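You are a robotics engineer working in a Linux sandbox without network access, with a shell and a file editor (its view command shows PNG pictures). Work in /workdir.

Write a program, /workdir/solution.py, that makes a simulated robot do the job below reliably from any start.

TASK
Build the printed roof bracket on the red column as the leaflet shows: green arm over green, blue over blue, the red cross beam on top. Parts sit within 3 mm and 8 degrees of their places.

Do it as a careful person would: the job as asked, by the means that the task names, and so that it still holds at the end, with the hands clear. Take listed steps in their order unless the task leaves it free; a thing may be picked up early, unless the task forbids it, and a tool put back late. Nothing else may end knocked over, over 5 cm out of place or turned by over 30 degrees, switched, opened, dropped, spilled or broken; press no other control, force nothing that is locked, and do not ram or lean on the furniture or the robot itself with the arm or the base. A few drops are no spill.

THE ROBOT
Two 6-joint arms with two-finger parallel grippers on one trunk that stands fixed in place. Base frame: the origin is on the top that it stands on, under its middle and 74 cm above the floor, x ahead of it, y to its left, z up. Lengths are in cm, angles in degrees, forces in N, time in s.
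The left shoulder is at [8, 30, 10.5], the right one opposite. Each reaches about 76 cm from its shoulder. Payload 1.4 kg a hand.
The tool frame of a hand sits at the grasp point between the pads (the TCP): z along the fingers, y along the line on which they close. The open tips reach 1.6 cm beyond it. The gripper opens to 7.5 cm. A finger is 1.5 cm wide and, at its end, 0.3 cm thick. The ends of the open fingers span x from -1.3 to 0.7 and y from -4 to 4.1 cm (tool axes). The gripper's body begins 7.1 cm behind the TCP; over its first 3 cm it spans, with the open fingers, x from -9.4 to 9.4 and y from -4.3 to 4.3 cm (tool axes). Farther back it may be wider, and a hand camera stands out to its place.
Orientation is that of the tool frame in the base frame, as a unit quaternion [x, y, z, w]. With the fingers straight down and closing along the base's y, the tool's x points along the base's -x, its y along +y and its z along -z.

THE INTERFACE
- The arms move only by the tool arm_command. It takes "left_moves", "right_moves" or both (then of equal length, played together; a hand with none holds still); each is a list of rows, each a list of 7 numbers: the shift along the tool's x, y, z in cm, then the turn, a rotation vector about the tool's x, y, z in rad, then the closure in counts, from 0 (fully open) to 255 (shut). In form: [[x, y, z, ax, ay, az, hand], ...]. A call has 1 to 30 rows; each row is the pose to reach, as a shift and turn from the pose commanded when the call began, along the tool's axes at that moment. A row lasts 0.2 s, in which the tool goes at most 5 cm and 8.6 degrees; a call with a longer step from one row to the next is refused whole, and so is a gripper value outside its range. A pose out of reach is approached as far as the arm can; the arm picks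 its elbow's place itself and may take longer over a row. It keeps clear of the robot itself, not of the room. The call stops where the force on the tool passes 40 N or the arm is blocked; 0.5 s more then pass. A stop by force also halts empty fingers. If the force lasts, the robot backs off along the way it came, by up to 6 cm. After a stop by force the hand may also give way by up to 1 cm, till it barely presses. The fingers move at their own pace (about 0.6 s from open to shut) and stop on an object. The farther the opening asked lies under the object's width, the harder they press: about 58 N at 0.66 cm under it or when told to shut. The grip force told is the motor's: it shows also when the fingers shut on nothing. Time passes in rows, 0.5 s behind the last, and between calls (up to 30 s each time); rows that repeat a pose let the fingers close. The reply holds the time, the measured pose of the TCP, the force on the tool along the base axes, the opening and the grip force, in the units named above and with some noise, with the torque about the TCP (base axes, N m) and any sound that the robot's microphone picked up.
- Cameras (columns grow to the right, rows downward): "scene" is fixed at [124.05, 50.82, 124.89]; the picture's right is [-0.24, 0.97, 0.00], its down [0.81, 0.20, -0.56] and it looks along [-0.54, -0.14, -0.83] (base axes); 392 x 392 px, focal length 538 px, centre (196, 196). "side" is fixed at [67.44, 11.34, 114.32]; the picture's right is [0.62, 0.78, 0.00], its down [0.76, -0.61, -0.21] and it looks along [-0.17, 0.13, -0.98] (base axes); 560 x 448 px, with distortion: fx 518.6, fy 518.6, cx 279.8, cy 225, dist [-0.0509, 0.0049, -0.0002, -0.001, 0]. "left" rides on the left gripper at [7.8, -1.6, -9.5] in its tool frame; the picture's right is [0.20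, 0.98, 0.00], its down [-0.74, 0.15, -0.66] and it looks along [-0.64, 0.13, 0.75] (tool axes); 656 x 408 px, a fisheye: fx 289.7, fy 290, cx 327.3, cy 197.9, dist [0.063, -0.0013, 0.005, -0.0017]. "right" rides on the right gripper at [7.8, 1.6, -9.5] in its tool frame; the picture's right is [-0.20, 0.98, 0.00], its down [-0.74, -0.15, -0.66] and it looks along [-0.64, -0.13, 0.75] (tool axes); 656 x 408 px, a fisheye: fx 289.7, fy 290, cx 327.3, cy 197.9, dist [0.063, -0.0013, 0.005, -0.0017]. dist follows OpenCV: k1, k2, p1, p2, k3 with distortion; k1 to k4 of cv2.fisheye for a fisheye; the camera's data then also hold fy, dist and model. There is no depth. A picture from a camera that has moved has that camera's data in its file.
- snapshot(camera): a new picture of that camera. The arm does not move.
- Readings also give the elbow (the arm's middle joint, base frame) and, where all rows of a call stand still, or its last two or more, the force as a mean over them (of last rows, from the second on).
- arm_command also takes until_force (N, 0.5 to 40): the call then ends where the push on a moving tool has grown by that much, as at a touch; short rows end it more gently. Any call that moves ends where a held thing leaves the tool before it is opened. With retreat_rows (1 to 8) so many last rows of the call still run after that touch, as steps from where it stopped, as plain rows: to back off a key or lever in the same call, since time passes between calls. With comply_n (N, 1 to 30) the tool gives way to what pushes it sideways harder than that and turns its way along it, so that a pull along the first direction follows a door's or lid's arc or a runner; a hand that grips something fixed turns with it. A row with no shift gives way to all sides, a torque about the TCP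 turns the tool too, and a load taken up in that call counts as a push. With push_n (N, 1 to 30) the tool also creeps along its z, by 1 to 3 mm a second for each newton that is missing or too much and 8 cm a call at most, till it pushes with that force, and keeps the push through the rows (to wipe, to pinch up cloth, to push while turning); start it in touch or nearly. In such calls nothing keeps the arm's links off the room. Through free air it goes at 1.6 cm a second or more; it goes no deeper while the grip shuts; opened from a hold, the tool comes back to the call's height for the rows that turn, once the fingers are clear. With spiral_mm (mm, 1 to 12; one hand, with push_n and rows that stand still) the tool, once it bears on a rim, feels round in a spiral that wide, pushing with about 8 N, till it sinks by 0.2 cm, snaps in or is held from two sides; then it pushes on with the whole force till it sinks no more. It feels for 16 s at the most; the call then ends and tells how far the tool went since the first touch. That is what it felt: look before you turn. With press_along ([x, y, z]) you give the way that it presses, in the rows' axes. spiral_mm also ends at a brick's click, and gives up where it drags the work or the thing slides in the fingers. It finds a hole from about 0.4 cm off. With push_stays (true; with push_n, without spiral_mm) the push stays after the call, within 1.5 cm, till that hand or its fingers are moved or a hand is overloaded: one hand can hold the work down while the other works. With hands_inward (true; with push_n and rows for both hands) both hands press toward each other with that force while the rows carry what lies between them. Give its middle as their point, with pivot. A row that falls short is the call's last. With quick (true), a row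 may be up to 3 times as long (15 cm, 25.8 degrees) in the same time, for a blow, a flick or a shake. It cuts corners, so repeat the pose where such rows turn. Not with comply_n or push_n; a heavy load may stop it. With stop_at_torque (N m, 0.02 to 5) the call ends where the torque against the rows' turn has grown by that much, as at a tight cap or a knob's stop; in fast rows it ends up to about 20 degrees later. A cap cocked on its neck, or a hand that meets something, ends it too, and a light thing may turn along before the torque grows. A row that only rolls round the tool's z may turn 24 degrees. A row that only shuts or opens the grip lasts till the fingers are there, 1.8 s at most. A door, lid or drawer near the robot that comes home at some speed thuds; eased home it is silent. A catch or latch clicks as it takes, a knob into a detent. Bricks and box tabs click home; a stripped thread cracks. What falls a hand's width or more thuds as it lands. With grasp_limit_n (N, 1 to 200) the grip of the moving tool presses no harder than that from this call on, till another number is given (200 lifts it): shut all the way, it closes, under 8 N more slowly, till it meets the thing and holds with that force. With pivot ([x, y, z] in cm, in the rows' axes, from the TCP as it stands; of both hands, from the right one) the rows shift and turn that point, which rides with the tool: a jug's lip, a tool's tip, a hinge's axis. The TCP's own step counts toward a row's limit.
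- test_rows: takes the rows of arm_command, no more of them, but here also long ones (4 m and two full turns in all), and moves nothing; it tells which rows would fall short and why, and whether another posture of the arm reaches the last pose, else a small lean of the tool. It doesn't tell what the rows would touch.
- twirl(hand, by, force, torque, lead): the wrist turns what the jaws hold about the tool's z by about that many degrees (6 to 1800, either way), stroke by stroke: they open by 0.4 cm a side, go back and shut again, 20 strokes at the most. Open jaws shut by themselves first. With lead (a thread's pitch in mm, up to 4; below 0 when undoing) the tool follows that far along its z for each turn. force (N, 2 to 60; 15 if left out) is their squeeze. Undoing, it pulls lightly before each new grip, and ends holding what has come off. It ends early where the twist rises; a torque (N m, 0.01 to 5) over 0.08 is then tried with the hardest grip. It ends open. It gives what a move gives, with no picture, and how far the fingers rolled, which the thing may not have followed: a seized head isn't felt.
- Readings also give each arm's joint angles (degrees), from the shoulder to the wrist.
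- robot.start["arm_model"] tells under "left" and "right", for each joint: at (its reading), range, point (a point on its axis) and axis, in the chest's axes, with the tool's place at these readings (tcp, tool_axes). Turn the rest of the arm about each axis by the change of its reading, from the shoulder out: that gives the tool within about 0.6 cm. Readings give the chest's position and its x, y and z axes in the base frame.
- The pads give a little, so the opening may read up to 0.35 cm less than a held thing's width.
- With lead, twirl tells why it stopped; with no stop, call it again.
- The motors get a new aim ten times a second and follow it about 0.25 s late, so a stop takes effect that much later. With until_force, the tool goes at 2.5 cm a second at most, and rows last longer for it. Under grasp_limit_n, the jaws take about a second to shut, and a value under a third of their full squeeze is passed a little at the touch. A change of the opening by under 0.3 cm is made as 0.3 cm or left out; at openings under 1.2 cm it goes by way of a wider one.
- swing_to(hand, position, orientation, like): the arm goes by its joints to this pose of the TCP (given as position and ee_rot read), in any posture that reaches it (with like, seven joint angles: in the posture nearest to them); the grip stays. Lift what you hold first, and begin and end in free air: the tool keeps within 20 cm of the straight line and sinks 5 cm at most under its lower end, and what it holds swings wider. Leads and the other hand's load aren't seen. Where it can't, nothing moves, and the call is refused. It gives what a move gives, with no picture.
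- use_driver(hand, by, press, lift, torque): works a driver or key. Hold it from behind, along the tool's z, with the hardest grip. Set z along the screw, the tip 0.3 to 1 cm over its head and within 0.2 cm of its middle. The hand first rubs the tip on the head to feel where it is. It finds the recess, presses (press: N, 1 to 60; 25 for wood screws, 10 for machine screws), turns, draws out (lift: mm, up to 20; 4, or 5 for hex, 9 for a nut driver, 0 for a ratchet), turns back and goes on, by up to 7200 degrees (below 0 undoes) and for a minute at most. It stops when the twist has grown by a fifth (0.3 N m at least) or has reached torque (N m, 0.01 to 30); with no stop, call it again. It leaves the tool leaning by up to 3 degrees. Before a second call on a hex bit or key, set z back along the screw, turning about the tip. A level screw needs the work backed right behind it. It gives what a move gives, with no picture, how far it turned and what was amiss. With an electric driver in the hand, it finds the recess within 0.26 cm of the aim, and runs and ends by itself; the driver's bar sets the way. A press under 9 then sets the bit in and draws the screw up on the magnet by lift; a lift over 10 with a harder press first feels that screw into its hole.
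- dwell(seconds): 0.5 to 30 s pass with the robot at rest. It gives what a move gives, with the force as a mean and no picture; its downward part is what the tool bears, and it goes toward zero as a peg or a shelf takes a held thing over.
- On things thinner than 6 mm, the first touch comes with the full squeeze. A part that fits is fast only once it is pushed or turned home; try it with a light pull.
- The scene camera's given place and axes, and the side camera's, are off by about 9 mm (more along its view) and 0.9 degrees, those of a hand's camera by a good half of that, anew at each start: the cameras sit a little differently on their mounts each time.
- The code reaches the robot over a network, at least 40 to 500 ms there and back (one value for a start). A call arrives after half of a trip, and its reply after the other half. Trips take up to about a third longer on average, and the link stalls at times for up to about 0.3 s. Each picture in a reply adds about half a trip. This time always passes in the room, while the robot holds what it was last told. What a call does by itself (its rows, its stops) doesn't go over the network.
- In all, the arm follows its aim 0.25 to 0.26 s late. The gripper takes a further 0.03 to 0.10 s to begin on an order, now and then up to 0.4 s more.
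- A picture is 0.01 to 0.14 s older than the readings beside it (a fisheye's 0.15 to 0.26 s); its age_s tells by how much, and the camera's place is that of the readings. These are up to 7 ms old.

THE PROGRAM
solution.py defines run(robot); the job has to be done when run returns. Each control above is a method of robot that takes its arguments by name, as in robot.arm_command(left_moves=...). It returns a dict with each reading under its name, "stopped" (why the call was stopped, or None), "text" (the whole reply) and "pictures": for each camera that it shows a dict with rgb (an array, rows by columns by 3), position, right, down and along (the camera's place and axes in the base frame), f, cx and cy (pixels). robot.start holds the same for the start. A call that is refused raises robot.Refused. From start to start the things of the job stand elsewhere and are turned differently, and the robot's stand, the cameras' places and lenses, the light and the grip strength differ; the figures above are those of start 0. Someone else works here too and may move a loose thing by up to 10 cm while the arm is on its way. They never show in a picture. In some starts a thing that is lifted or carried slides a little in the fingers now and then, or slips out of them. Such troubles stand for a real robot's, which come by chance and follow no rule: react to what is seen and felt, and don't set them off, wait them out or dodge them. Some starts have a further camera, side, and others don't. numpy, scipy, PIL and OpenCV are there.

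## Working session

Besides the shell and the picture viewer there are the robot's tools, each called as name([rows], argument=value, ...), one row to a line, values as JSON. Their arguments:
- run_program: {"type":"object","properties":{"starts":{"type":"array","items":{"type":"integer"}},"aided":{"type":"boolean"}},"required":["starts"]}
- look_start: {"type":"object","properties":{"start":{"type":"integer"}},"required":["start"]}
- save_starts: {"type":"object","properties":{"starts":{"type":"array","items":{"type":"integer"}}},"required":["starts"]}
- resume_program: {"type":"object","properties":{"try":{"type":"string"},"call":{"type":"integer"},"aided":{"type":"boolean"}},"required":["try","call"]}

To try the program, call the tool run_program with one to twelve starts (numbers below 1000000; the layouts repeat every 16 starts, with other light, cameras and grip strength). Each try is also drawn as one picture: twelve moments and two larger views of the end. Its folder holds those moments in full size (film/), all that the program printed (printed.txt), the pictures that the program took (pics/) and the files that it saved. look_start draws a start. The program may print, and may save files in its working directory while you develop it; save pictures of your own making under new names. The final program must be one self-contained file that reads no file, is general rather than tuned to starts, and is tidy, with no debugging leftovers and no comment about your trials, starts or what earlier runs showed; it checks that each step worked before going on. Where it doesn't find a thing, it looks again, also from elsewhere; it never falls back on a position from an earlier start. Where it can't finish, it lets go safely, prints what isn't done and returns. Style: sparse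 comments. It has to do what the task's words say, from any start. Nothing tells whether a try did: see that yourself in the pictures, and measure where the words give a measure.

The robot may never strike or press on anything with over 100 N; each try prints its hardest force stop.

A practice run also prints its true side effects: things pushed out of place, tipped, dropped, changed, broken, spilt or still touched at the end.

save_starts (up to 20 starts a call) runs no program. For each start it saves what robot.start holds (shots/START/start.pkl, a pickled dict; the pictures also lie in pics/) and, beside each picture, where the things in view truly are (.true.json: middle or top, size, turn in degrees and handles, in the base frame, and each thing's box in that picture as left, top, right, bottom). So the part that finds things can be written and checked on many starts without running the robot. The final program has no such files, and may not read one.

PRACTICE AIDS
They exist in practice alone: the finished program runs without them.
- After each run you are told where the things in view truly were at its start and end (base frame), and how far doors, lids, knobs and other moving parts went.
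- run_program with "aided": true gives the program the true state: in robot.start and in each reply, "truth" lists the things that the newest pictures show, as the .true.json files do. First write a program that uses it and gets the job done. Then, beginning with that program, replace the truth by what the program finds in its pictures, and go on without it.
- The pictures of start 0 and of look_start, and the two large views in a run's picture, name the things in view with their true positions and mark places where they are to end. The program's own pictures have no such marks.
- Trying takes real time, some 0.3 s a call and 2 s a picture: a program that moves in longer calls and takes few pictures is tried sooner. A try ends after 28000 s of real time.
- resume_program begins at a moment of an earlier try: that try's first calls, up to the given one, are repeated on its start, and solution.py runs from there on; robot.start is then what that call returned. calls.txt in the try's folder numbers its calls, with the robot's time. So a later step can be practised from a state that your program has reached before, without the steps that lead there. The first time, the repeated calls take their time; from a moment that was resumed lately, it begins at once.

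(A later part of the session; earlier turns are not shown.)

```bash
cd /workdir && cat s/g_job.py
```

```text
# ---------------------------------------------------------------- the job

LAST_PLACE = {p.kind: i for i, p in enumerate(PLACES)}
PROBES = .11 * np.array([[0, 0, 0], [-1, 0, 0], [0, 1, 0], [0, -1, 0], [1, 0, 0]])


def rests_on(i, j):
    return any(s == j or rests_on(s, j) for s in PLACES[i].supports)


class Builder(Handler):
    def __init__(self, robot, hand):
        super().__init__(robot, hand)
        self.handled, self.setbacks, self.jams = Counter(), Counter(), Counter()
        self.lane, self.regrip, self.doubtful, self.left_as_is = None, False, False, set()

    def base(self):
        if not self.scene.of_kind('base'):
            raise Setback('the base has gone from its place')
        return max(self.scene.of_kind('base'), key=lambda p: p.support)

    def built(self):
        return {p.place: p for p in self.scene.parts if p.place is not None}

    def nominal(self, i):
        return self.base().T @ PLACES[i].pose

    def goal(self, i, which=slice(None)):
        """The place as its supports, or some of them, truly sit."""
        nominal, built, before, after = self.nominal(i), self.built(), [], []
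        for s in PLACES[i].supports[which]:
            kind, planned = PLACES[s].kind, inv(nominal) @ self.nominal(s)
            anchors = apply(planned, np.array([[0, 0, 1.5]])) if kind == 'block' else box((-2, 2), (-2, 2), [0])
            before.append(anchors)
            after.append(apply(nearest_twin(kind, inv(nominal) @ built[s].T, planned) @ inv(planned), anchors))
        if not before:
            return nominal
        a, b = np.vstack(before), np.vstack(after)
        arms = a - a.mean(0)
        return nominal @ shift(*(b - a).mean(0)) @ turn(Z, np.cross(arms, b - a)[:, 2].sum() / (arms[:, :2] ** 2).sum())

    def standing(self, i, padding=0.):
        """The solids that may stand by the time this place is filled."""
        height = PLACES[i].pose[2, 3]
        return [s for j, p in enumerate(PLACES) if j < i or (j > i and p.kind == 'block' and p.pose[2, 3] == height)
                for s in solids_of(p.kind, self.nominal(j), padding)]

    def next_place(self):
        """The farthest open place of the leaflet's next step."""
        todo = [i for i in range(len(PLACES)) if i not in self.built()]
        step = [i for i in todo if PLACES[i].kind == PLACES[todo[0]].kind and i < todo[0] + 4
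                and PLACES[i].pose[2, 3] == PLACES[todo[0]].pose[2, 3]]
        return max(step, key=lambda i: norm(self.nominal(i)[:2, 3] - FOOT[self.arm.hand][:2]), default=None)

    def picks(self, part, solids=None, skew=0.):
        """The rating and the pose of each grasp of the part where it lies; after setbacks with some chance in it."""
        solids = self.room.solids([part]) if solids is None else solids
        grasps = skewed(part.kind, GRASPS[part.kind][0], skew) if skew else grasps_at(part.kind, part.T)[0]
        score, twin = rate(self.room, part.kind, part.T, grasps, solids, spare=spare_for(skew))
        return score + self.room.random.normal(size=len(score)) * .05 * min(8, self.setbacks[len(self.built())]), twin @ grasps

    def outlook(self, part):
        """What will be in the way when the part's turn comes at the latest."""
        i = LAST_PLACE[part.kind]
        gone = [p for p in self.scene.parts if p.kind != 'base' and (LAST_PLACE[p.kind] <= i or p.place is not None)]
        return self.room.solids(gone) + self.standing(i, 1.5)

    def suits(self, i, goal, solids):
        """How well each grasp suits this place, with the camera's view of the bracket."""
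        kind = PLACES[i].kind
        poses, merits = GRASPS[kind]
        score, twin = rate(self.room, kind, goal, poses, solids)
        usable = np.flatnonzero(score > NEVER)
        if len(usable):
            bracket = solids_of('base', self.base().T) * 2 + self.standing(i)
            points = np.vstack([apply(s.T, s.shape.points[::len(s.shape.points) // 20]) for s in bracket])
            seen = self.sights(kind, shift(z=2) @ goal @ twin[usable] @ poses[usable], poses[usable], points)
            score[usable] -= 12 * np.maximum(0, .35 - seen)
        return score + merits

    def wanted(self, part):
        """How well each grasp will suit the part's place."""
        i, fixtures = LAST_PLACE[part.kind], self.room.solids([p for p in self.scene.parts if p.kind != 'base'])
        return np.max([self.suits(j, self.nominal(j), fixtures + self.standing(j))
                       for j in range(i - 3 * (part.kind == 'block'), i + 1)], 0)

    def righting(self, kind, grasps):
        """How well each grasp allows to let go of the part nearly upright."""
        spots = shift(*FOOT[self.arm.hand][:2]) @ shift(38) @ turn(Z, np.arange(0, 180, 30) * DEG)
        return np.max([rate(self.room, kind, spot @ rest, grasps, [])[0] for spot in spots for rest in tilts(kind, (14, 26))], 0)

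    def free_space(self, part):
        """A map of the distance to the table's edge and to all else on it."""
        table = self.scene.table
        free = np.ones(table.room.shape, np.uint8)
        for solid in self.room.solids([part]):
            for piece in solid.shape.pieces:
                cv2.fillConvexPoly(free, cv2.convexHull(table.cells(apply(solid.T, piece))), 0)
        return cv2.distanceTransform(free, cv2.DIST_L2, 5) * table.CELL

    def spots(self, part):
        """Free poses on the table, the most spacious first."""
        table, random, scene = self.scene.table, self.room.random, self.scene
        azimuth, radius, yaw = random.uniform((-1.7, 20, 0), (1.7, 62, 2 * np.pi), (6000, 3)).T
        x, y = FOOT[scene.hand][:2, None] + radius * np.array([np.cos(azimuth), np.sin(azimuth)])
        T = shift(x, y) @ turn(Z, yaw)
        space = table.lookup(np.minimum(self.free_space(part), table.room - 1.5), apply(T, part.shapes[0].points[::12])).min(1)
        usable = (space > 1.2) & (x > 10)
        if scene.leaflet is not None:
            usable &= (inv(scene.leaflet) @ T)[:, 1, 3] < 0
        here = self.tool() if part is scene.held else part.T
        worth = (.25 * np.minimum(space, 5) - .012 * distance(T, here))[usable]
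        for i in np.argsort(-worth - random.uniform(0, .5, len(worth)))[:100]:
            if self.lane is None or self.room.gaps(*self.lane, solids_of(part.kind, T[usable][i]))[:, 0].min() > 2.5:
                yield T[usable][i], worth[i]

    def restage(self, part, rest=np.eye(4), skews=(0,)):
        """Lets go of the part, tilted like `rest`, where it can be taken better; False if there is no way to."""
        kind, room, rights = part.kind, self.room, rest[2, 2] > .8
        if part is self.scene.held:
            holds, grasps, held, ease, skew = np.zeros(1), None, inv(part.T)[None], .15, 0
        else:
            held, merits = grasps_at(kind, part.T)
            (holds, grasps), skew = max(((self.picks(part, skew=s), s) for s in skews), key=lambda o: (o[0][0] + merits).max())
            holds, ease = holds + merits, 0
        holds = np.where(((rest @ twins(kind)[:, None] @ held)[..., 2, 2] < -.4).any(0), holds, NEVER)
        if holds.max() == NEVER:
            return False
        poses, merits = grasps_at(kind, rest)
        wanted = self.wanted(part) if rights else self.righting(kind, poses) + merits
        first, second = (np.argsort(-v)[:min(150, np.sum(v > NEVER))] for v in (holds, wanted))
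        now, later, options = room.solids([part]), self.outlook(part), []
        for spot, worth in self.spots(part):
            down = rate(room, kind, spot @ rest, held[first], now, ease)[0] + holds[first]
            if down.max() > NEVER:
                up = rate(room, kind, spot if rights else spot @ rest, poses[second], later + now)[0]
                worth += down.max() + (up + wanted[second]).max(initial=-12) - 3 * (np.sum(up > -1) < 4)
                options.append((worth, spot @ rest, first[down.argmax()]))
                if sum(option[0] > 0 for option in options) >= 8:
                    break
        if not options:
            return False
        _, T, best = max(options, key=lambda option: option[0])
        self.handled[part] += 1
        sure = part.upright() if part is not self.scene.held else self.width() > 1
        if part is not self.scene.held:
            self.pick(part, grasps[best], spare_for(skew))
        lift = self.bring(lambda: T)
        self.glide(self.holding(T), .4, gain=1)
        self.release(T[2, 3])
        settled = shift(*part.centre()[:2]) @ turn(Z, heading(part.T))
        self.rise(lift)
        if sure and rest[2, 2] > .99:
            self.scene.reset(part, *lying(settled))
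            self.look()
        else:
            self.expect(part, settled if rights else part.T)
        return True

    def set_down(self, part):
        """Moves the part, and brings it as near to upright as its grasps allow."""
        angles = (0, 14, 26, 90, 102, 114) + (180,) * (part is self.scene.held)
        return any(self.restage(part, rest) for rest in tilts(part.kind, angles))

    def pulls(self, part, solids, space):
        """Ways to draw the part nearer: their merit, the tool's pose, the pull and the postures on the way."""
        scene, room = self.scene, self.room
        tools, touches, merits = drags(room, part)
        gaps = room.gaps(scene.joints_for(tools)[0], 0, solids).min(1) if len(tools) else np.zeros(0)
        inward, options = unit((FOOT[scene.hand] - part.centre()) * (1, 1, 0)), []
        outline, lengths = apply(part.T, part.shapes[0].points[::4]), np.arange(1., 11)
        for angle in np.array([0, -10, 10, -20, 20]) * DEG:
            way = turn(Z, angle)[:3, :3] @ inward
            behind, aside = -touches @ way, norm(np.cross(touches, way), axis=1)
            worth = merits + np.minimum(behind, 1.3) - aside + .4 * np.minimum(gaps, 2) - .5 * abs(angle)
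            best = [k for k in np.argsort(-worth) if gaps[k] > .6 and behind[k] > .7 and aside[k] < .7][:80]
            if not best:
                continue
            spaces = scene.table.lookup(space, outline + lengths[:, None, None] * way).min(1)
            edges = scene.table.lookup(scene.table.room, part.centre() + np.r_[0, lengths][:, None] * way)
            lane = np.cumprod((spaces >= min(1.2, scene.table.lookup(space, outline).min())) & (edges[1:] >= min(3, edges[0])))
            q, slack = scene.joints_for(shift(*(lengths[:, None] * way).T)[:, None] @ tools[best])
            gap = room.gaps(q.reshape(-1, 6), 0, solids).min(1).reshape(slack.shape)
            steps = (np.cumprod((gap > .6) & (slack > 0), 0) * lane[:, None]).sum(0)
            options += [(worth[k] + .25 * n * np.cos(angle), tools[k], n * way, q[:n, column])
                        for column, (k, n) in enumerate(zip(best, steps)) if n >= 2]
        return sorted(options, key=lambda option: -option[0])

    def draw_nearer(self, part):
        options = self.pulls(part, self.room.solids([part]), self.free_space(part))
        if options:
            self.handled[part] += 1
            self.drag(part, *options[0][1:3])
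        return bool(options)

    def make_way(self, part):
        """Moves a loose part that keeps the hand from this one."""
        scene, room = self.scene, self.room
        others = [p for p in scene.loose() if p is not part]
        fixtures = room.solids(others + [part])
        score, grasps = self.picks(part, fixtures)
        if score.max() > NEVER:
            tools = part.T @ grasps[np.argsort(-score)[:min(30, np.sum(score > NEVER))]]
            lanes = [(scene.joints_for(shift(z=np.array([0, 1.5, 3])) @ T)[0], span(part.kind, inv(part.T) @ T) + SPARE)
                     for T in tools]
        else:
            lanes = [(option[3], 3.) for option in self.pulls(part, fixtures, np.full(scene.table.room.shape, FAR))[:60:2]]
        solids = [s for p in others for s in solids_of(p.kind, p.T)]
        blocked = [(room.gaps(*lane, solids)[:, :-2].min(0), lane) for lane in lanes]
        for gaps, self.lane in sorted(blocked, key=lambda b: (b[0] < 1) @ [p.shapes[0].radius + 9 for p in others])[:5]:
            try:
                if any(self.handled[others[k]] < 4 and (self.set_down(others[k]) or self.draw_nearer(others[k]))
                       for k in np.argsort(gaps)[:3] if gaps[k] < 1):
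                    return True
            finally:
                self.lane = None
        return False

    def improve(self, part):
        if self.handled[part] >= 9:
            return False
        if (self.restage(part) if part.upright() else self.set_down(part)) or (part.kind == 'block' and self.draw_nearer(part)):
            return True
        if part.upright() and any(self.restage(part, skews=(-s * DEG, s * DEG)) for s in (9, 17, 25)):
            return True
        return self.make_way(part) or (part.kind != 'block' and self.draw_nearer(part))

    def awkward(self, part):
        score = self.picks(part, self.outlook(part))[0]
        return not part.upright() or score.max() == NEVER or (self.handled[part] < 3 and np.sum(score > -1.1) < 3)

    def provide(self):
        """Moves, while there is room for the hand, a part that would be out of reach when its turn comes."""
        near_first = sorted(self.scene.loose(), key=lambda p: norm(p.T[:3, 3] - FOOT[self.arm.hand]))
        return any(self.awkward(part) and self.improve(part) for part in near_first)

    def fetch(self, i):
        """Picks up a part for this place, or makes one easier to get."""
        kind = PLACES[i].kind
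        wanted, options = self.suits(i, self.goal(i), self.room.solids()), []
        for part in self.scene.loose():
            if part.kind == kind:
                score, grasps = self.picks(part)
                score = score + (wanted if part.T[2, 2] > .8 else NEVER)
                options.append((score.max(), part, grasps[score.argmax()]))
        options.sort(key=lambda option: -option[0])
        score, part, grasp = options[0]
        if score < wanted.max() - 1.8 and not self.handled[part] and self.restage(part):
            return
        if score > NEVER:
            self.pick(part, grasp)
        elif not any(self.improve(option[1]) for option in options):
            raise Setback(f'no way to bring a {kind} to its place')

    def insert(self, i):
        """Lowers the held part into its place. A blue arm enters the green one's notch, and then draws it into line."""
        place, entry = PLACES[i], slice(-1 if 'blue' in PLACES[i].kind else 0, None)
        aside = shift(*apply(turn(Z, self.arm.q[0]), PROBES)[self.jams[i] % len(PROBES)])
        lift = self.bring(lambda: aside @ self.goal(i, entry), place.depth)
        goal = aside @ self.goal(i, entry)
        self.align(goal, place.depth + .3, .04, 8)
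        if 'blue' in place.kind:
            self.lower(goal, place.depth - .7)
            self.scene.loosen(self.built()[place.supports[-1]], (.15, .15, 0), (0, 0, .5))
            goal = aside @ self.goal(i, slice(-1))
            self.align(goal, place.depth - .8, .06, 3)
        self.lower(goal, min(place.depth, .9) - .38, watch=True)
        self.lower(goal, .08)
        if place.kind != 'block':
            # The stack has some play, and goes along as the part is drawn to the leaflet's measure.
            self.align(shift(z=goal[2, 3] - self.nominal(i)[2, 3]) @ self.nominal(i), .25, .09, 3)
        self.release(goal[2, 3])
        return lift

    def fill(self, i):
        scene, part = self.scene, self.scene.held
        lift = self.insert(i)
        part.place, part.T = i, nearest_twin(part.kind, part.T, self.nominal(i))
        for other in self.built().values():
            scene.loosen(other, (.06, .06, .01), (.1, .1, .6))
        scene.loosen(self.base(), (.02, .02, 0), (0, 0, .1))
        self.rise(lift)
        self.look(search=False)
        self.doubtful = not self.shows(part) or bool(self.faults())
        if not self.doubtful:
            self.seat(part)

    def seat(self, part):
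        place = PLACES[part.place]
        anchors = [(self.built()[s], PLACES[s].pose) for s in place.supports] or [(self.base(), np.eye(4))]
        play = (.4 if 'green' in part.kind else .1, .1, .02)
        for anchor, T in anchors:
            self.scene.tie(part, anchor, inv(T) @ place.pose, play, (.4, .4, 2))

    def sits_badly(self, part):
        goal, (x, y, _) = self.goal(part.place), part.shapes[0].high
        marks = np.array([[x, 0, 1], [-x, 0, 1], [0, y, 1], [0, -y, 1]])
        error = apply(inv(goal) @ nearest_twin(part.kind, part.T, goal), marks) - marks
        return abs(error[:, 2].mean()) > .27 or np.abs(error[:, 2]).max() > .45 or norm(error[:, :2], axis=1).max() > .55

    def faults(self):
        return [part for part in self.built().values() if part not in self.left_as_is and self.sits_badly(part)]

    def audit(self):
        """Measures the bracket anew from several sides."""
        scene, sightings = self.scene, {part: [] for part in self.built().values()}
        for part in sightings:
            scene.loosen(part, (.15, .15, .15), (1.5, 1.5, 1.5))

        def note():
            for part in sightings:
                if self.seen[part][1] >= 15:
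                    sightings[part].append(self.shows(part))

        self.inspect(self.base().T[:3, 3] + (0, 0, max((p.T[2, 3] for p in sightings), default=4)), 3, (17, 25), note)
        self.doubtful = False
        for i, part in sorted(self.built().items(), reverse=True):
            if len(sightings[part]) > 1 and not any(sightings[part]) and not any(rests_on(j, i) for j in self.built()):
                scene.dropped.add(part.kind)
                scene.forget(part)
        for _, part in sorted(self.built().items()):
            if not self.sits_badly(part):
                self.seat(part)

    def take_off(self):
        """The topmost part that sits badly, or rests on one that does; None if all is well."""
        built, bad = self.built(), [p.place for p in self.faults()]
        return built.get(max((i for i in built if any(i == j or rests_on(i, j) for j in bad)), default=None))

    def search(self):
        """Looks over the table, from where it was last seen, for a part that is missing."""
        scene, table, foot = self.scene, self.scene.table, FOOT[self.arm.hand] * (1, 1, 0)
        kind = scene.missing()[0]
        count, hint, tried = len(scene.of_kind(kind)), scene.last_seen.get(kind, foot) * (1, 1, 0), []
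        points = grid(hint, 8, 0., 13.).reshape(-1, 3)
        points = points[(table.lookup(table.room, points) > 0) & (norm(points - foot, axis=1) < 78) & (points[:, 0] > -5)]
        for point in [hint, hint, *points[np.argsort(norm(points - hint, axis=1))]]:
            self.inspect(point, 1, (24, 40))
            blobs = [] if kind == 'base' else sorted(self.silhouette(kind).blobs, key=lambda blob: -blob.area)
            for blob in blobs:
                if (len(scene.of_kind(kind)) <= count and table.lookup(table.room, blob.point) > 0
                        and blob.area > SHAPES[kind][0].radius and all(norm(blob.point - p) > 4 for p in tried)):
                    tried.append(blob.point)
                    self.examine(kind, blob.point)
            if len(scene.of_kind(kind)) > count:
                return
        raise Setback(f'cannot find the {kind}')

    def recover(self, setback):
        scene, held = self.scene, self.scene.held
        if held and self.slipped():
            print(f'the {held.kind} slipped out of the fingers')
            held.T = self.tool() @ held.T
            scene.forget(held)
            scene.dropped.add(held.kind)
            self.doubtful = bool(self.built())
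        elif isinstance(setback, Lost) and setback.part in scene.parts:
            if scene.fixed(setback.part):
                self.doubtful = True
            else:
                scene.forget(setback.part)
                scene.dropped |= {setback.part.kind} - {'base'}
        elif isinstance(setback, Jammed):
            self.jams[self.next_place()] += 1
        self.regrip = isinstance(setback, Awkward)
        self.back_off()

    def advance(self):
        """Does the next thing that is needed; False when the bracket stands."""
        scene = self.scene
        scene.dropped.intersection_update(scene.missing())
        if scene.missing() and not (scene.held and 'base' not in scene.missing()):
            self.search()
        elif self.doubtful and not scene.held:
            self.audit()
        elif scene.held:
            i = self.next_place()
            if not (self.regrip or self.take_off() or PLACES[i].kind != scene.held.kind or self.width() != WIDTH[scene.held.kind]):
                self.fill(i)
            elif not self.set_down(scene.held):
                raise Setback(f'no place to set the {scene.held.kind} down')
            self.regrip = False
        elif self.take_off():
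            part = self.take_off()
            score, grasps = self.picks(part)
            if score.max() > NEVER:
                self.pick(part, grasps[(score + grasps_at(part.kind, part.T)[1]).argmax()])
            else:
                self.left_as_is.update(self.faults())
        elif self.next_place() is None:
            return False
        elif not self.provide():
            self.fetch(self.next_place())
        return True

    def build(self):
        self.survey()
        if 'base' not in self.scene.missing():
            self.inspect(self.base().centre(), 3)
        setback, checked = None, False
        for _ in range(250):
            try:
                if setback:
                    self.recover(setback)
                setback = None
                if self.advance():
                    checked = False
                elif checked:
                    return
                else:
                    self.audit()
                    checked = True
            except Setback as error:
                print(error)
                setback = error
                self.setbacks[len(self.built())] += 1
                if self.setbacks[len(self.built())] > 24:
                    break
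        raise Stuck('too many setbacks')

    def withdraw(self):
        """Sets down what the hand still holds and takes it clear of everything."""
        for _ in range(5):
            try:
                self.back_off()
                held = self.scene.held
                if held and self.slipped():
                    self.scene.forget(held)
                elif held and not self.set_down(held):
                    continue
                return self.go(tower(self.arm.q[0] / DEG, 0))
            except Setback as error:
                print(error)
        print('the hand could not be taken clear')

    def report(self):
        undone = [place.kind for i, place in enumerate(PLACES) if i not in self.built()]
        askew = [part.kind for part in self.left_as_is if part in self.built().values()]
        if undone:
            print('not built in:', ', '.join(undone))
        if askew:
            print('not seated well:', ', '.join(askew))
        if not undone + askew:
            print('the bracket stands')


def run(robot):
    hand = working_hand(robot)
    if hand is None:
        print('nothing is built: no parts are to be seen')
        return
    builder = Builder(robot, hand)
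    try:
        builder.build()
    except (Stuck, Setback, robot.Refused, np.linalg.LinAlgError, ValueError) as error:
        print('giving up:', error)
    builder.withdraw()
    builder.report()
```

```bash
cd /workdir && cat s/d_room.py s/e_arm.py
```

```text
# ---------------------------------------------------------------- keeping clear

def balls(radius, xs, ys, zs):
    return np.pad(box(xs, ys, zs), ((0, 0), (0, 1)), constant_values=radius)


def finger_balls():
    rows = [balls(1.5, np.linspace(-8.2, -.3, 7), [1.3], [-5.6])]
    for z in (1.45, 1.1, .7, .25, -.3, -1, -1.8, -2.7, -3.6):
        front, back, inner, outer = (np.interp(-z, -FINGER_SECTIONS[:, 0], FINGER_SECTIONS[:, k]) for k in (1, 2, 3, 4))
        r = (outer - inner) / 2
        rows.append(balls(r, np.linspace(front - r, back + r, 4 if z > .5 else 6), [inner + r], [z]))
    return np.vstack(rows)


# The arm as balls (x, y, z, radius) in the frames of its links, and one finger.
LINK_BALLS = [np.vstack([balls(3.3, [0], [0], np.arange(8, 24, 1.5)), balls(4, [0], [0], [UPPER])]),
              balls(3.5, np.linspace(5, FORE, 10), [0], [FORE_RISE]),
              balls(3.6, [0, 3, 6], [0], [-WRIST, -3.5]),
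              np.vstack([balls(1.8, np.linspace(-8, -.5, 5), np.linspace(-2.9, 2.9, 4), [-8.6]),
                         balls(3.3, [-4.4], [0], [-11.5, -14, -16.6]), balls(1.5, [1.5, 3.5], [0], [-10.3])])]
CAMERA_BALLS = np.array([[8.4, 1.7, -10.3, 1.9], [5.8, 1.2, -10.3, 1.5]])
FINGER_BALLS = finger_balls()
FAR = 3.
TOWER = np.array([0, -5, 68, 86, 0, 0]) * DEG
Solid = namedtuple('Solid', 'shape T padding', defaults=[0.])
Load = namedtuple('Load', 'kind T')


def within_limits(q):
    return np.clip(q, np.maximum(LOWEST + DEG, (-9, -9, STRAIGHT + 10 * DEG, -9, -9, -9)), HIGHEST - DEG)


def solids_of(kind, T, padding=0.):
    return [Solid(shape, T, padding) for shape in SHAPES[kind]]


class Room:
    """Tells how far the arm and its load stay from everything else, and finds ways through."""

    def __init__(self, scene, idle_hand, idle_q):
        self.scene, self.random = scene, np.random.default_rng(0)
        self.hand_balls = np.vstack([LINK_BALLS[3], CAMERA_BALLS * (1, np.sign(scene.mount[1, 3]), 1, 1)])
        idle = np.vstack([apply(T, b[:, :3]) for T, b in zip(links(idle_hand, idle_q), LINK_BALLS)]
                         + [FOOT[idle_hand], links(idle_hand, idle_q)[3][:3, 3]])
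        foot = shift(*FOOT[scene.hand][:2])
        pieces = [(idle[:, None] + box((-6, 6), (-5, 5), (-4, 4))).reshape(-1, 3),
                  discs((4.6, 0), (4.6, 9), sides=12), discs((4.6, 9), (5.3, 20), (5.3, 90), sides=12),
                  apply(foot, box((-4.5, 4.5), (-10.5, 10.5), (0, 1.5))), apply(foot, discs((4.5, 0), (4.5, 7), sides=8))]
        self.robot = [Solid(Shape(OTHER, [piece], step=9), np.eye(4)) for piece in pieces]
        self.stray_base = Shape(OTHER, [discs((19, 0), (19, 2.2), (12, 8.3), sides=12)], step=9)
        self.stray_part = Shape(OTHER, [discs((19, 0), (19, 2.5), sides=12)], step=9)

    def solids(self, without=()):
        scene = self.scene
        solids = self.robot + [s for p in scene.parts if p is not scene.held and p not in without
                               for s in solids_of(p.kind, p.T)]
        if scene.leaflet is not None:
            solids.append(Solid(LEAFLET, scene.leaflet))
        return solids + [Solid(self.stray_base if kind == 'base' else self.stray_part, shift(*scene.last_seen[kind][:2]))
                         for kind in scene.missing() if kind in scene.last_seen and (kind == 'base' or not scene.held)]

    def gaps(self, q, opening, solids, load=None):
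        """For each posture the free distance, up to FAR, to each solid, to the arm itself and to the table."""
        frames = self.scene.links(q)
        half = np.broadcast_to(opening, len(q)) / 2
        groups = list(zip(frames, LINK_BALLS[:3] + [self.hand_balls]))
        groups += [(frames[3] @ shift(y=side * half), FINGER_BALLS * (1, side, 1, 1)) for side in (-1, 1)]
        if load:
            shape = SHAPES[load.kind][0]
            groups.append((frames[3] @ load.T, np.pad(shape.points[::8], ((0, 0), (0, 1)), constant_values=.1)))
        free = np.full((len(q), len(solids) + 2), FAR)
        limits = np.array([(c.min(0), c.max(0)) for s in solids for c in [apply(s.T, s.shape.corners)]]).reshape(-1, 2, 3)
        for k, (frame, spheres) in enumerate(groups):
            P, r = apply(frame, spheres[:, :3]), spheres[:, 3]
            reach = r.max() + FAR
            near = ((P.min(1)[:, None] - reach < limits[:, 1]) & (P.max(1)[:, None] + reach > limits[:, 0])).all(2)
            for i in np.flatnonzero(near.any(0)):
                rows = np.flatnonzero(near[:, i])
                n, m = np.nonzero(norm(P[rows] - np.clip(P[rows], *limits[i]), axis=2) < r + FAR)
                shape, T, padding = solids[i]
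                np.minimum.at(free[:, i], rows[n], shape.distance(apply(inv(T), P[rows[n], m])) - r[m] - padding)
            if k > 1:
                local = apply(inv(frames[0]), P)
                beside = norm(local - np.clip(local, 0, (0, 0, UPPER)), axis=2) - r - 4.5
                free[:, -2] = np.minimum(free[:, -2], beside.min(1))
            free[:, -1] = np.minimum(free[:, -1], (P[..., 2] - r).min(1))
        return free

    def apart(self, a, b):
        """A rough measure of how far the hand travels between postures."""
        weights = np.array([25, 20, 15, 12, 12, 9])
        return distance(links(self.scene.hand, a)[3], links(self.scene.hand, b)[3]) + .5 * norm((a - b) * weights, axis=-1)

    def stations(self, start, goal, count):
        random, ends = self.random, self.scene.tool(np.array([start, goal]))
        above = shift(z=np.array([1.5, 3, 5, 8, 12]))[:, None] @ ends
        moves = random.normal(size=(count, 6)) * random.uniform(.2, 1, (count, 1)) * (6, 6, 6, .3, .3, .3)
        around_ends = [shift(*m[:2], abs(m[2])) @ ends[i % 2] @ exp(m * (0, 0, 0, 1, 1, 1)) for i, m in enumerate(moves)]
        q, slack = self.scene.joints_for(np.concatenate([above.reshape(-1, 4, 4), around_ends]))
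        between = start + (goal - start) * np.clip(random.uniform(-.15, 1.15, (count, 1)), 0, 1)
        between += (TOWER - between) * (0, 1, 1, 1, 1, 0) * random.uniform(0, 1, (count, 1)) ** 1.5
        between += random.normal(size=(count, 6)) * random.uniform(0, 1, (count, 1)) * np.array([8, 8, 10, 14, 12, 12]) * DEG
        return np.vstack([q[slack > DEG], within_limits(between)])

    def thread(self, ends, clear):
        """Stations through narrow places: trees of free legs grow from both ends until they meet."""
        nodes, ways, random = ends, [[0], [1]], self.random
        for side in [0, 1] * 20:
            mine, others = ([i for i, way in enumerate(ways) if way[0] == s] for s in (side, 1 - side))
            joins = others[-3:] + list(random.choice(others, 3))
            nearby = nodes[random.choice(mine[-40:], 40)] + random.normal(size=(40, 6)) * np.array([8, 10, 14, 18, 20, 25]) * DEG
            targets = np.vstack([nodes[joins], within_limits(nearby), self.stations(*ends, 4)[-4:]])
            lengths = self.apart(targets[:, None], nodes[mine])
            origins, lengths = np.array(mine)[lengths.argmin(1)], lengths.min(1) + 1e-6
            legs, done, alive = targets - nodes[origins], np.zeros(len(targets)), np.arange(len(targets))
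            while len(alive):
                onward = np.minimum(1, done[alive] + 1.2 / lengths[alive])
                free = clear(nodes[origins[alive]] + onward[:, None] * legs[alive])
                done[alive[free]] = onward[free]
                alive = alive[free & (onward < 1)]
            for k, join in enumerate(joins):
                if done[k] == 1:
                    return nodes[ways[origins[k]][1:] + ways[join][1:]]
            grown = np.flatnonzero(done * lengths > 2)
            ways += [ways[origins[k]] + [len(ways) + n] for n, k in enumerate(grown)]
            nodes = np.vstack([nodes, nodes[origins[grown]] + .8 * done[grown, None] * legs[grown]])
        return nodes[:0]

    def route(self, start, goal, opening, load=None):
        """Straight legs in joint space, each as postures with their free distances."""
        solids, ends, table = self.solids(), np.array([start, goal]), self.scene.table
        tight = self.gaps(ends, opening, solids, load)

        def inland(q):
            return table.lookup(table.room, (self.scene.tool(q) @ load.T)[:, :3, 3]) if load else np.full(len(q), 9.)

        def check(q, extra=0.):
            free = self.gaps(q, opening, solids, load)
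            away = self.apart(q[:, None], ends)[..., None]
            needed = np.minimum(margin, (tight - .15 + margin / 15 * away).min(1))
            over_table = inland(q) >= np.minimum(5 * (margin - 1), (inland(ends) - 1 + away[..., 0] / 10).min(1))
            return (free >= needed + extra).all(1) & over_table, free.min(1)

        for count, margin in ((30, 1.8), (50, 1.8), (0, 1.8), (0, 1.3), (0, .8)):
            nodes = self.stations(start, goal, count) if count else self.thread(ends, lambda q: check(q, .1)[0])
            nodes = np.vstack([ends, nodes[check(nodes)[0]]])
            cost, legs = self.apart(nodes[:, None], nodes) + 2, {}
            for _ in range(2 * count or 400):
                before = dijkstra(cost, indices=0, return_predecessors=True)[1]
                if before[1] < 0:
                    break
                way = [1]
                while way[0]:
                    way.insert(0, before[way[0]])
                for i, j in zip(way, way[1:]):
                    if (i, j) not in legs:
                        q = np.linspace(nodes[i], nodes[j], 3 + int(cost[i, j] / 1.5))
                        clear, free = check(q)
                        if not clear.all():
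                            cost[i, j] = cost[j, i] = np.inf
                            break
                        legs[i, j] = q, free
                else:
                    return [legs[leg] for leg in zip(way, way[1:])]
        raise Setback('no free way')


# ---------------------------------------------------------------- grasps

PAD_MIDDLE = np.array([-.4, 0, .7])
PAD = np.array([[x, 0, z] for z in np.arange(1.5, -1, -.2) for x in np.arange(.4, max(-1.9, z - 2.2), -.2)])
WIDTH = {kind: 1.74 if kind == 'cross beam' else 2 * shapes[0].high[1] for kind, shapes in SHAPES.items()}
SPARE, LIFT = .8, 3.5


def span(kind, grasps):
    """How wide the part is between the fingers in each grasp."""
    widths = np.array([.8, WIDTH[kind], 2.41] if 'arm' in kind else [WIDTH[kind]] * 3)
    return widths[np.abs(grasps[..., :3, 1]).argmax(-1)]


def grasp_table(kind, frames, middle=PAD_MIDDLE, least=.6):
    """Tool poses, in the part's frame, that close along the y of the frames, and how well each holds the part."""
    poses = (np.array(frames)[:, None] @ turn(Y, np.arange(0, 360, 7.5) * DEG) @ DOWN @ shift(*-middle)).reshape(-1, 4, 4)
    pads = apply(poses @ shift(y=span(kind, poses) / 2 - .05), PAD)
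    touch = SHAPES[kind][0].distance(pads.reshape(-1, 3)).reshape(len(poses), -1) < 0
    area = touch.sum(1) * .04
    centre = (apply(poses, PAD) * touch[..., None]).sum(1) / touch.sum(1, keepdims=True).clip(1)
    merits = np.minimum(area, 2.6) / 1.3 - .15 * norm(centre[:, :2], axis=1) * (span(kind, poses) > 1)
    return poses[area > least], merits[area > least]


def usual_grasps(kind):
    half = int(SHAPES[kind][0].high[0])
    along = {'block': [0], 'cap': [-1.6, 0, 1.6]}.get(kind, np.arange(1 - half, half, 1 if half < 7 else 1.5))
    heights = {'block': (1.15, 1.4, 1.65), 'cap': (1.7, 2.1)}.get(kind, (1.25, 1.55, 1.85))
    return grasp_table(kind, [side @ shift(x, 0, z) for side in QUARTER[:1 + (kind == 'block')] for x in along for z in heights])


def tumbled_grasps(kind):
    """Grasps of a part that lies otherwise than upright. An arm on its side can only be set upright by a peg."""
    if 'arm' not in kind:
        across, heights = ((-.7, -.35, 0, .35, .7), (.6, .9, 1.3)) if kind == 'block' else ((-1.6, 0, 1.6), (1.2, 1.7, 2.1))
        return grasp_table(kind, [side @ shift(x, 0, z) for side in QUARTER[:1 + (kind == 'block')] for x in across for z in heights])
    peg = SHAPES[kind][0].high[0] - PEG_INSET
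    body = grasp_table(kind, [shift(x, y, 1.2) @ turn(X, angle) for x in (-2.8, 2.8)
                              for y, angle in ((-.4, np.pi / 2), (.4, np.pi / 2), (0, 0))])
    pegs = grasp_table(kind, [shift(x, y, z) @ QUARTER[1] for x in (-peg, peg) for y in (-.36, -.18, 0, .18, .36)
                              for z in (2.95, 3.02, 3.1)], np.array([0, 0, 1.6]), .15)
    return np.concatenate([body[0], pegs[0]]), np.r_[body[1], 12 * np.minimum(pegs[1] - .3, 0)]


GRASPS = {kind: usual_grasps(kind) for kind in SHAPES if kind != 'base'}
TUMBLED_GRASPS = {kind: GRASPS[kind] if kind == 'cross beam' else tumbled_grasps(kind) for kind in GRASPS}


def grasps_at(kind, T):
    return (GRASPS if T[2, 2] > .8 else TUMBLED_GRASPS)[kind]


def twins(kind):
    return np.array(QUARTER[::4 // FOLDS[kind]])


def spare_for(skew):
    return SPARE + 1.8 * abs(skew)


def skewed(kind, grasps, angle):
    """Grasps of an upright part with one finger higher than the other. The closing fingers tip the part to suit."""
    frames = shift(z=1.5) @ turn(Z, np.arctan2(-grasps[:, 0, 1], grasps[:, 1, 1]))
    rise = (WIDTH[kind] + spare_for(angle)) / 2 * abs(np.sin(angle))
    return shift(z=rise) @ frames @ turn(X, angle) @ inv(frames) @ grasps


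def rate(room, kind, T, grasps, solids, ease=0., spare=SPARE):
    """How well each grasp suits the part at this pose (-inf: not at all), and the turn of the part that suits best."""
    tools = T @ twins(kind)[:, None] @ grasps
    score = np.full(tools.shape[:2], -np.inf)
    index = np.argwhere(tools[..., 2, 2] < -.4)
    lifted = shift(z=np.linspace(0, LIFT, 4))[:, None] @ tools[tuple(index.T)]
    q, slack = room.scene.joints_for(lifted)
    slack = slack.min(0) / DEG
    alive, free = np.flatnonzero(slack > 2 - 10 * ease), np.full(len(index), FAR)
    widths = span(kind, grasps)[index[:, 1]]
    for postures in q:
        if len(alive):
            gaps = room.gaps(postures[alive], widths[alive] + spare, solids + solids_of(kind, T)) + ease
            gaps[:, -3] += .25 * (widths[alive] < 1)
            free[alive] = np.minimum(free[alive], np.delete(gaps, (-3, -1), 1).min(1))
            alive = alive[(gaps.min(1) > .2) & (gaps[:, -3] > .3) & (gaps[:, -1] > .28)]
    lean = np.arcsin(-lifted[0, alive, 2, 0]) / (45 * DEG)
    score[tuple(index[alive].T)] = (np.minimum(free[alive], 1.2) + np.minimum(slack[alive] / 8, 1)
                                    - .6 * (lean - .1) ** 2 - 2.2)
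    return score.max(0), twins(kind)[score.argmax(0)]


SHUT_TIPS = np.array([[x, side * np.interp(z, (-2, 0, 1.6), (1., .53, .2)), z] for side in (-1, 1)
                      for z in np.arange(1.6, -1.5, -.25) for x in np.linspace(.5, max(-3.5, z - 2.1), 9)])
PRESS = .8


def drags(room, part):
    """Tool poses in which the flat of the shut fingers bears on the part's top, where it does, and their merits."""
    scene, centre, shape = room.scene, part.centre(), part.shapes[0]
    out = centre - FOOT[scene.hand]
    frame = shift(*centre[:2], apply(part.T, shape.corners)[:, 2].max()) @ turn(Z, np.arctan2(out[1], out[0]))
    ahead, aside, swing, pitch, roll = np.array(list(itertools.product(
        np.arange(.8, 4.4, .5), np.arange(-1.5, 1.6, .5), (-24, -12, 0, 12, 24), range(38, 75, 4),
        (-110, -100, -90, -80, -70, 70, 80, 90, 100, 110)))).T
    tools = (frame @ shift(ahead, aside) @ turn(Z, swing * DEG) @ turn(Y, -pitch * DEG) @ DOWN @ turn(Z, roll * DEG)
             @ shift(z=-1.6))
    slack = scene.joints_for(tools)[1]
    keep = room.random.permutation(np.flatnonzero(slack > 0))[:4000]
    tools, sky = tools[keep], apply(inv(part.T), centre[None] + (0, 0, 1000))[0]
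    sight = apply(inv(part.T) @ tools, SHUT_TIPS) - sky
    drops = shape.cast(sky, unit(sight).reshape(-1, 3)).reshape(sight.shape[:2]) - norm(sight, axis=2)
    first, drop = drops.argmin(1), np.minimum(drops.min(1), 9)
    tools = shift(z=-drop) @ tools
    touch = (apply(tools, SHUT_TIPS[first, None])[:, 0] - centre) * (1, 1, 0)
    slack = scene.joints_for(shift(z=np.array([[-PRESS], [0], [2.5]])) @ tools)[1].min(0) / DEG
    on_flat = 1.6 - SHUT_TIPS[first, 2]
    # The part can't tip sideways if the flat is close above it on both sides of its middle.
    across, close = apply(inv(frame) @ tools, SHUT_TIPS)[..., 1], drops < drop[:, None] + .35
    cover = np.minimum(np.where(close, across, -3).max(1), np.where(close, -across, -3).max(1))
    merits = (.8 * np.minimum(on_flat, .8) + .4 * np.minimum(on_flat, 2) + 1.2 * np.minimum(cover, 1.3)
              - .01 * np.abs(np.abs(roll[keep]) - 90) - .015 * pitch[keep] + .05 * np.minimum(slack, 10))
    usable = (drop < 9) & (norm(touch, axis=1) > .7) & (slack > 0)
    return tools[usable], touch[usable], merits[usable]
# ---------------------------------------------------------------- moving

class Arm:
    """Moves one arm so that its readings follow given postures."""

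    def __init__(self, robot, hand):
        self.robot, self.hand, self.closure = robot, hand, 0
        self.read(robot.start)
        self.lose_track()

    def read(self, reply):
        self.reply, self.q, self.gap = reply, read_joints(reply, self.hand), reply[self.hand + '_finger_gap']

    def lose_track(self):
        self.aim, self.wanted, self.in_step = self.q, self.q, False

    def get_in_step(self):
        """Rows count from the commanded pose, which only an absolute move makes known again."""
        T = links(self.hand, self.aim)[3]
        try:
            self.read(self.robot.swing_to(hand=self.hand, position=T[:3, 3].tolist(),
                                          orientation=Rotation.from_matrix(T[:3, :3]).as_quat().tolist(),
                                          like=list(self.reply[self.hand + '_joint angles'])))
            self.in_step = True
        except self.robot.Refused:
            pass

    def play(self, aims, **options):
        for first in range(0, len(aims), 30):
            chunk = np.array(aims[first:first + 30])
            rows = log(inv(links(self.hand, self.aim)[3]) @ links(self.hand, chunk)[3]).tolist()
            try:
                self.read(self.robot.arm_command(**{self.hand + '_moves': [r + [self.closure] for r in rows]}, **options))
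            except self.robot.Refused as refusal:
                self.lose_track()
                raise Setback(str(refusal))
            self.aim = chunk[-1]
            short = [key for key in self.reply if 'out of reach' in key]
            if self.reply['stopped'] or short:
                self.lose_track()
                raise Setback(self.reply['stopped'] or short[0])

    def paced(self, postures, pace):
        """The path in rows of `pace` cm, shorter ones near its ends."""
        tools = links(self.hand, postures)[3]
        steps = log(inv(tools[:-1]) @ tools[1:])
        lengths = np.maximum(norm(steps[:, :3], axis=1), 27 * norm(steps[:, 3:], axis=1))
        rows = np.r_[0, np.cumsum(lengths / pace + 1e-9)]
        count = int(np.ceil(rows[-1])) + 2
        speed = np.minimum(np.minimum(np.arange(count) + 1, count - np.arange(count)), 2.5)
        at = np.cumsum(speed) / speed.sum() * rows[-1]
        return np.stack([np.interp(at, rows, joint) for joint in postures.T], 1)

    def travel(self, legs):
        aims = np.vstack([self.paced(q, np.clip(1.1 * np.minimum(free[1:], free[:-1]), .7, 3.2)) for q, free in legs])
        aims += np.linspace(1, 0, len(aims))[:, None] * (self.aim - legs[0][0][0])
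        self.wanted = legs[-1][0][-1]
        self.play(list(aims) + [aims[-1]])

    def glide(self, postures, pace, gain=0.):
        """Goes along, making up for `gain` times the error that the last move left."""
        offset = self.aim - self.wanted + gain * (self.wanted - self.q)
        aims = self.paced(postures, pace) + offset
        self.wanted = postures[-1]
        self.play(aims)

    def nudge(self, goal):
        self.wanted = goal
        self.play([self.aim + np.clip(.8 * (goal - self.q), -3 * DEG, 3 * DEG)] * 2)

    def shake(self, postures):
        self.play(postures + self.aim - self.wanted)

    def open(self, gap):
        self.closure = int(np.clip(255 * (1 - gap / 7.5), 0, 255))
        self.play([self.aim])

    def shut(self):
        self.closure = 255
        self.play([self.aim], grasp_limit_n=40)

    def snapshot(self):
        return self.robot.snapshot(camera=self.hand)['pictures'][self.hand]
```

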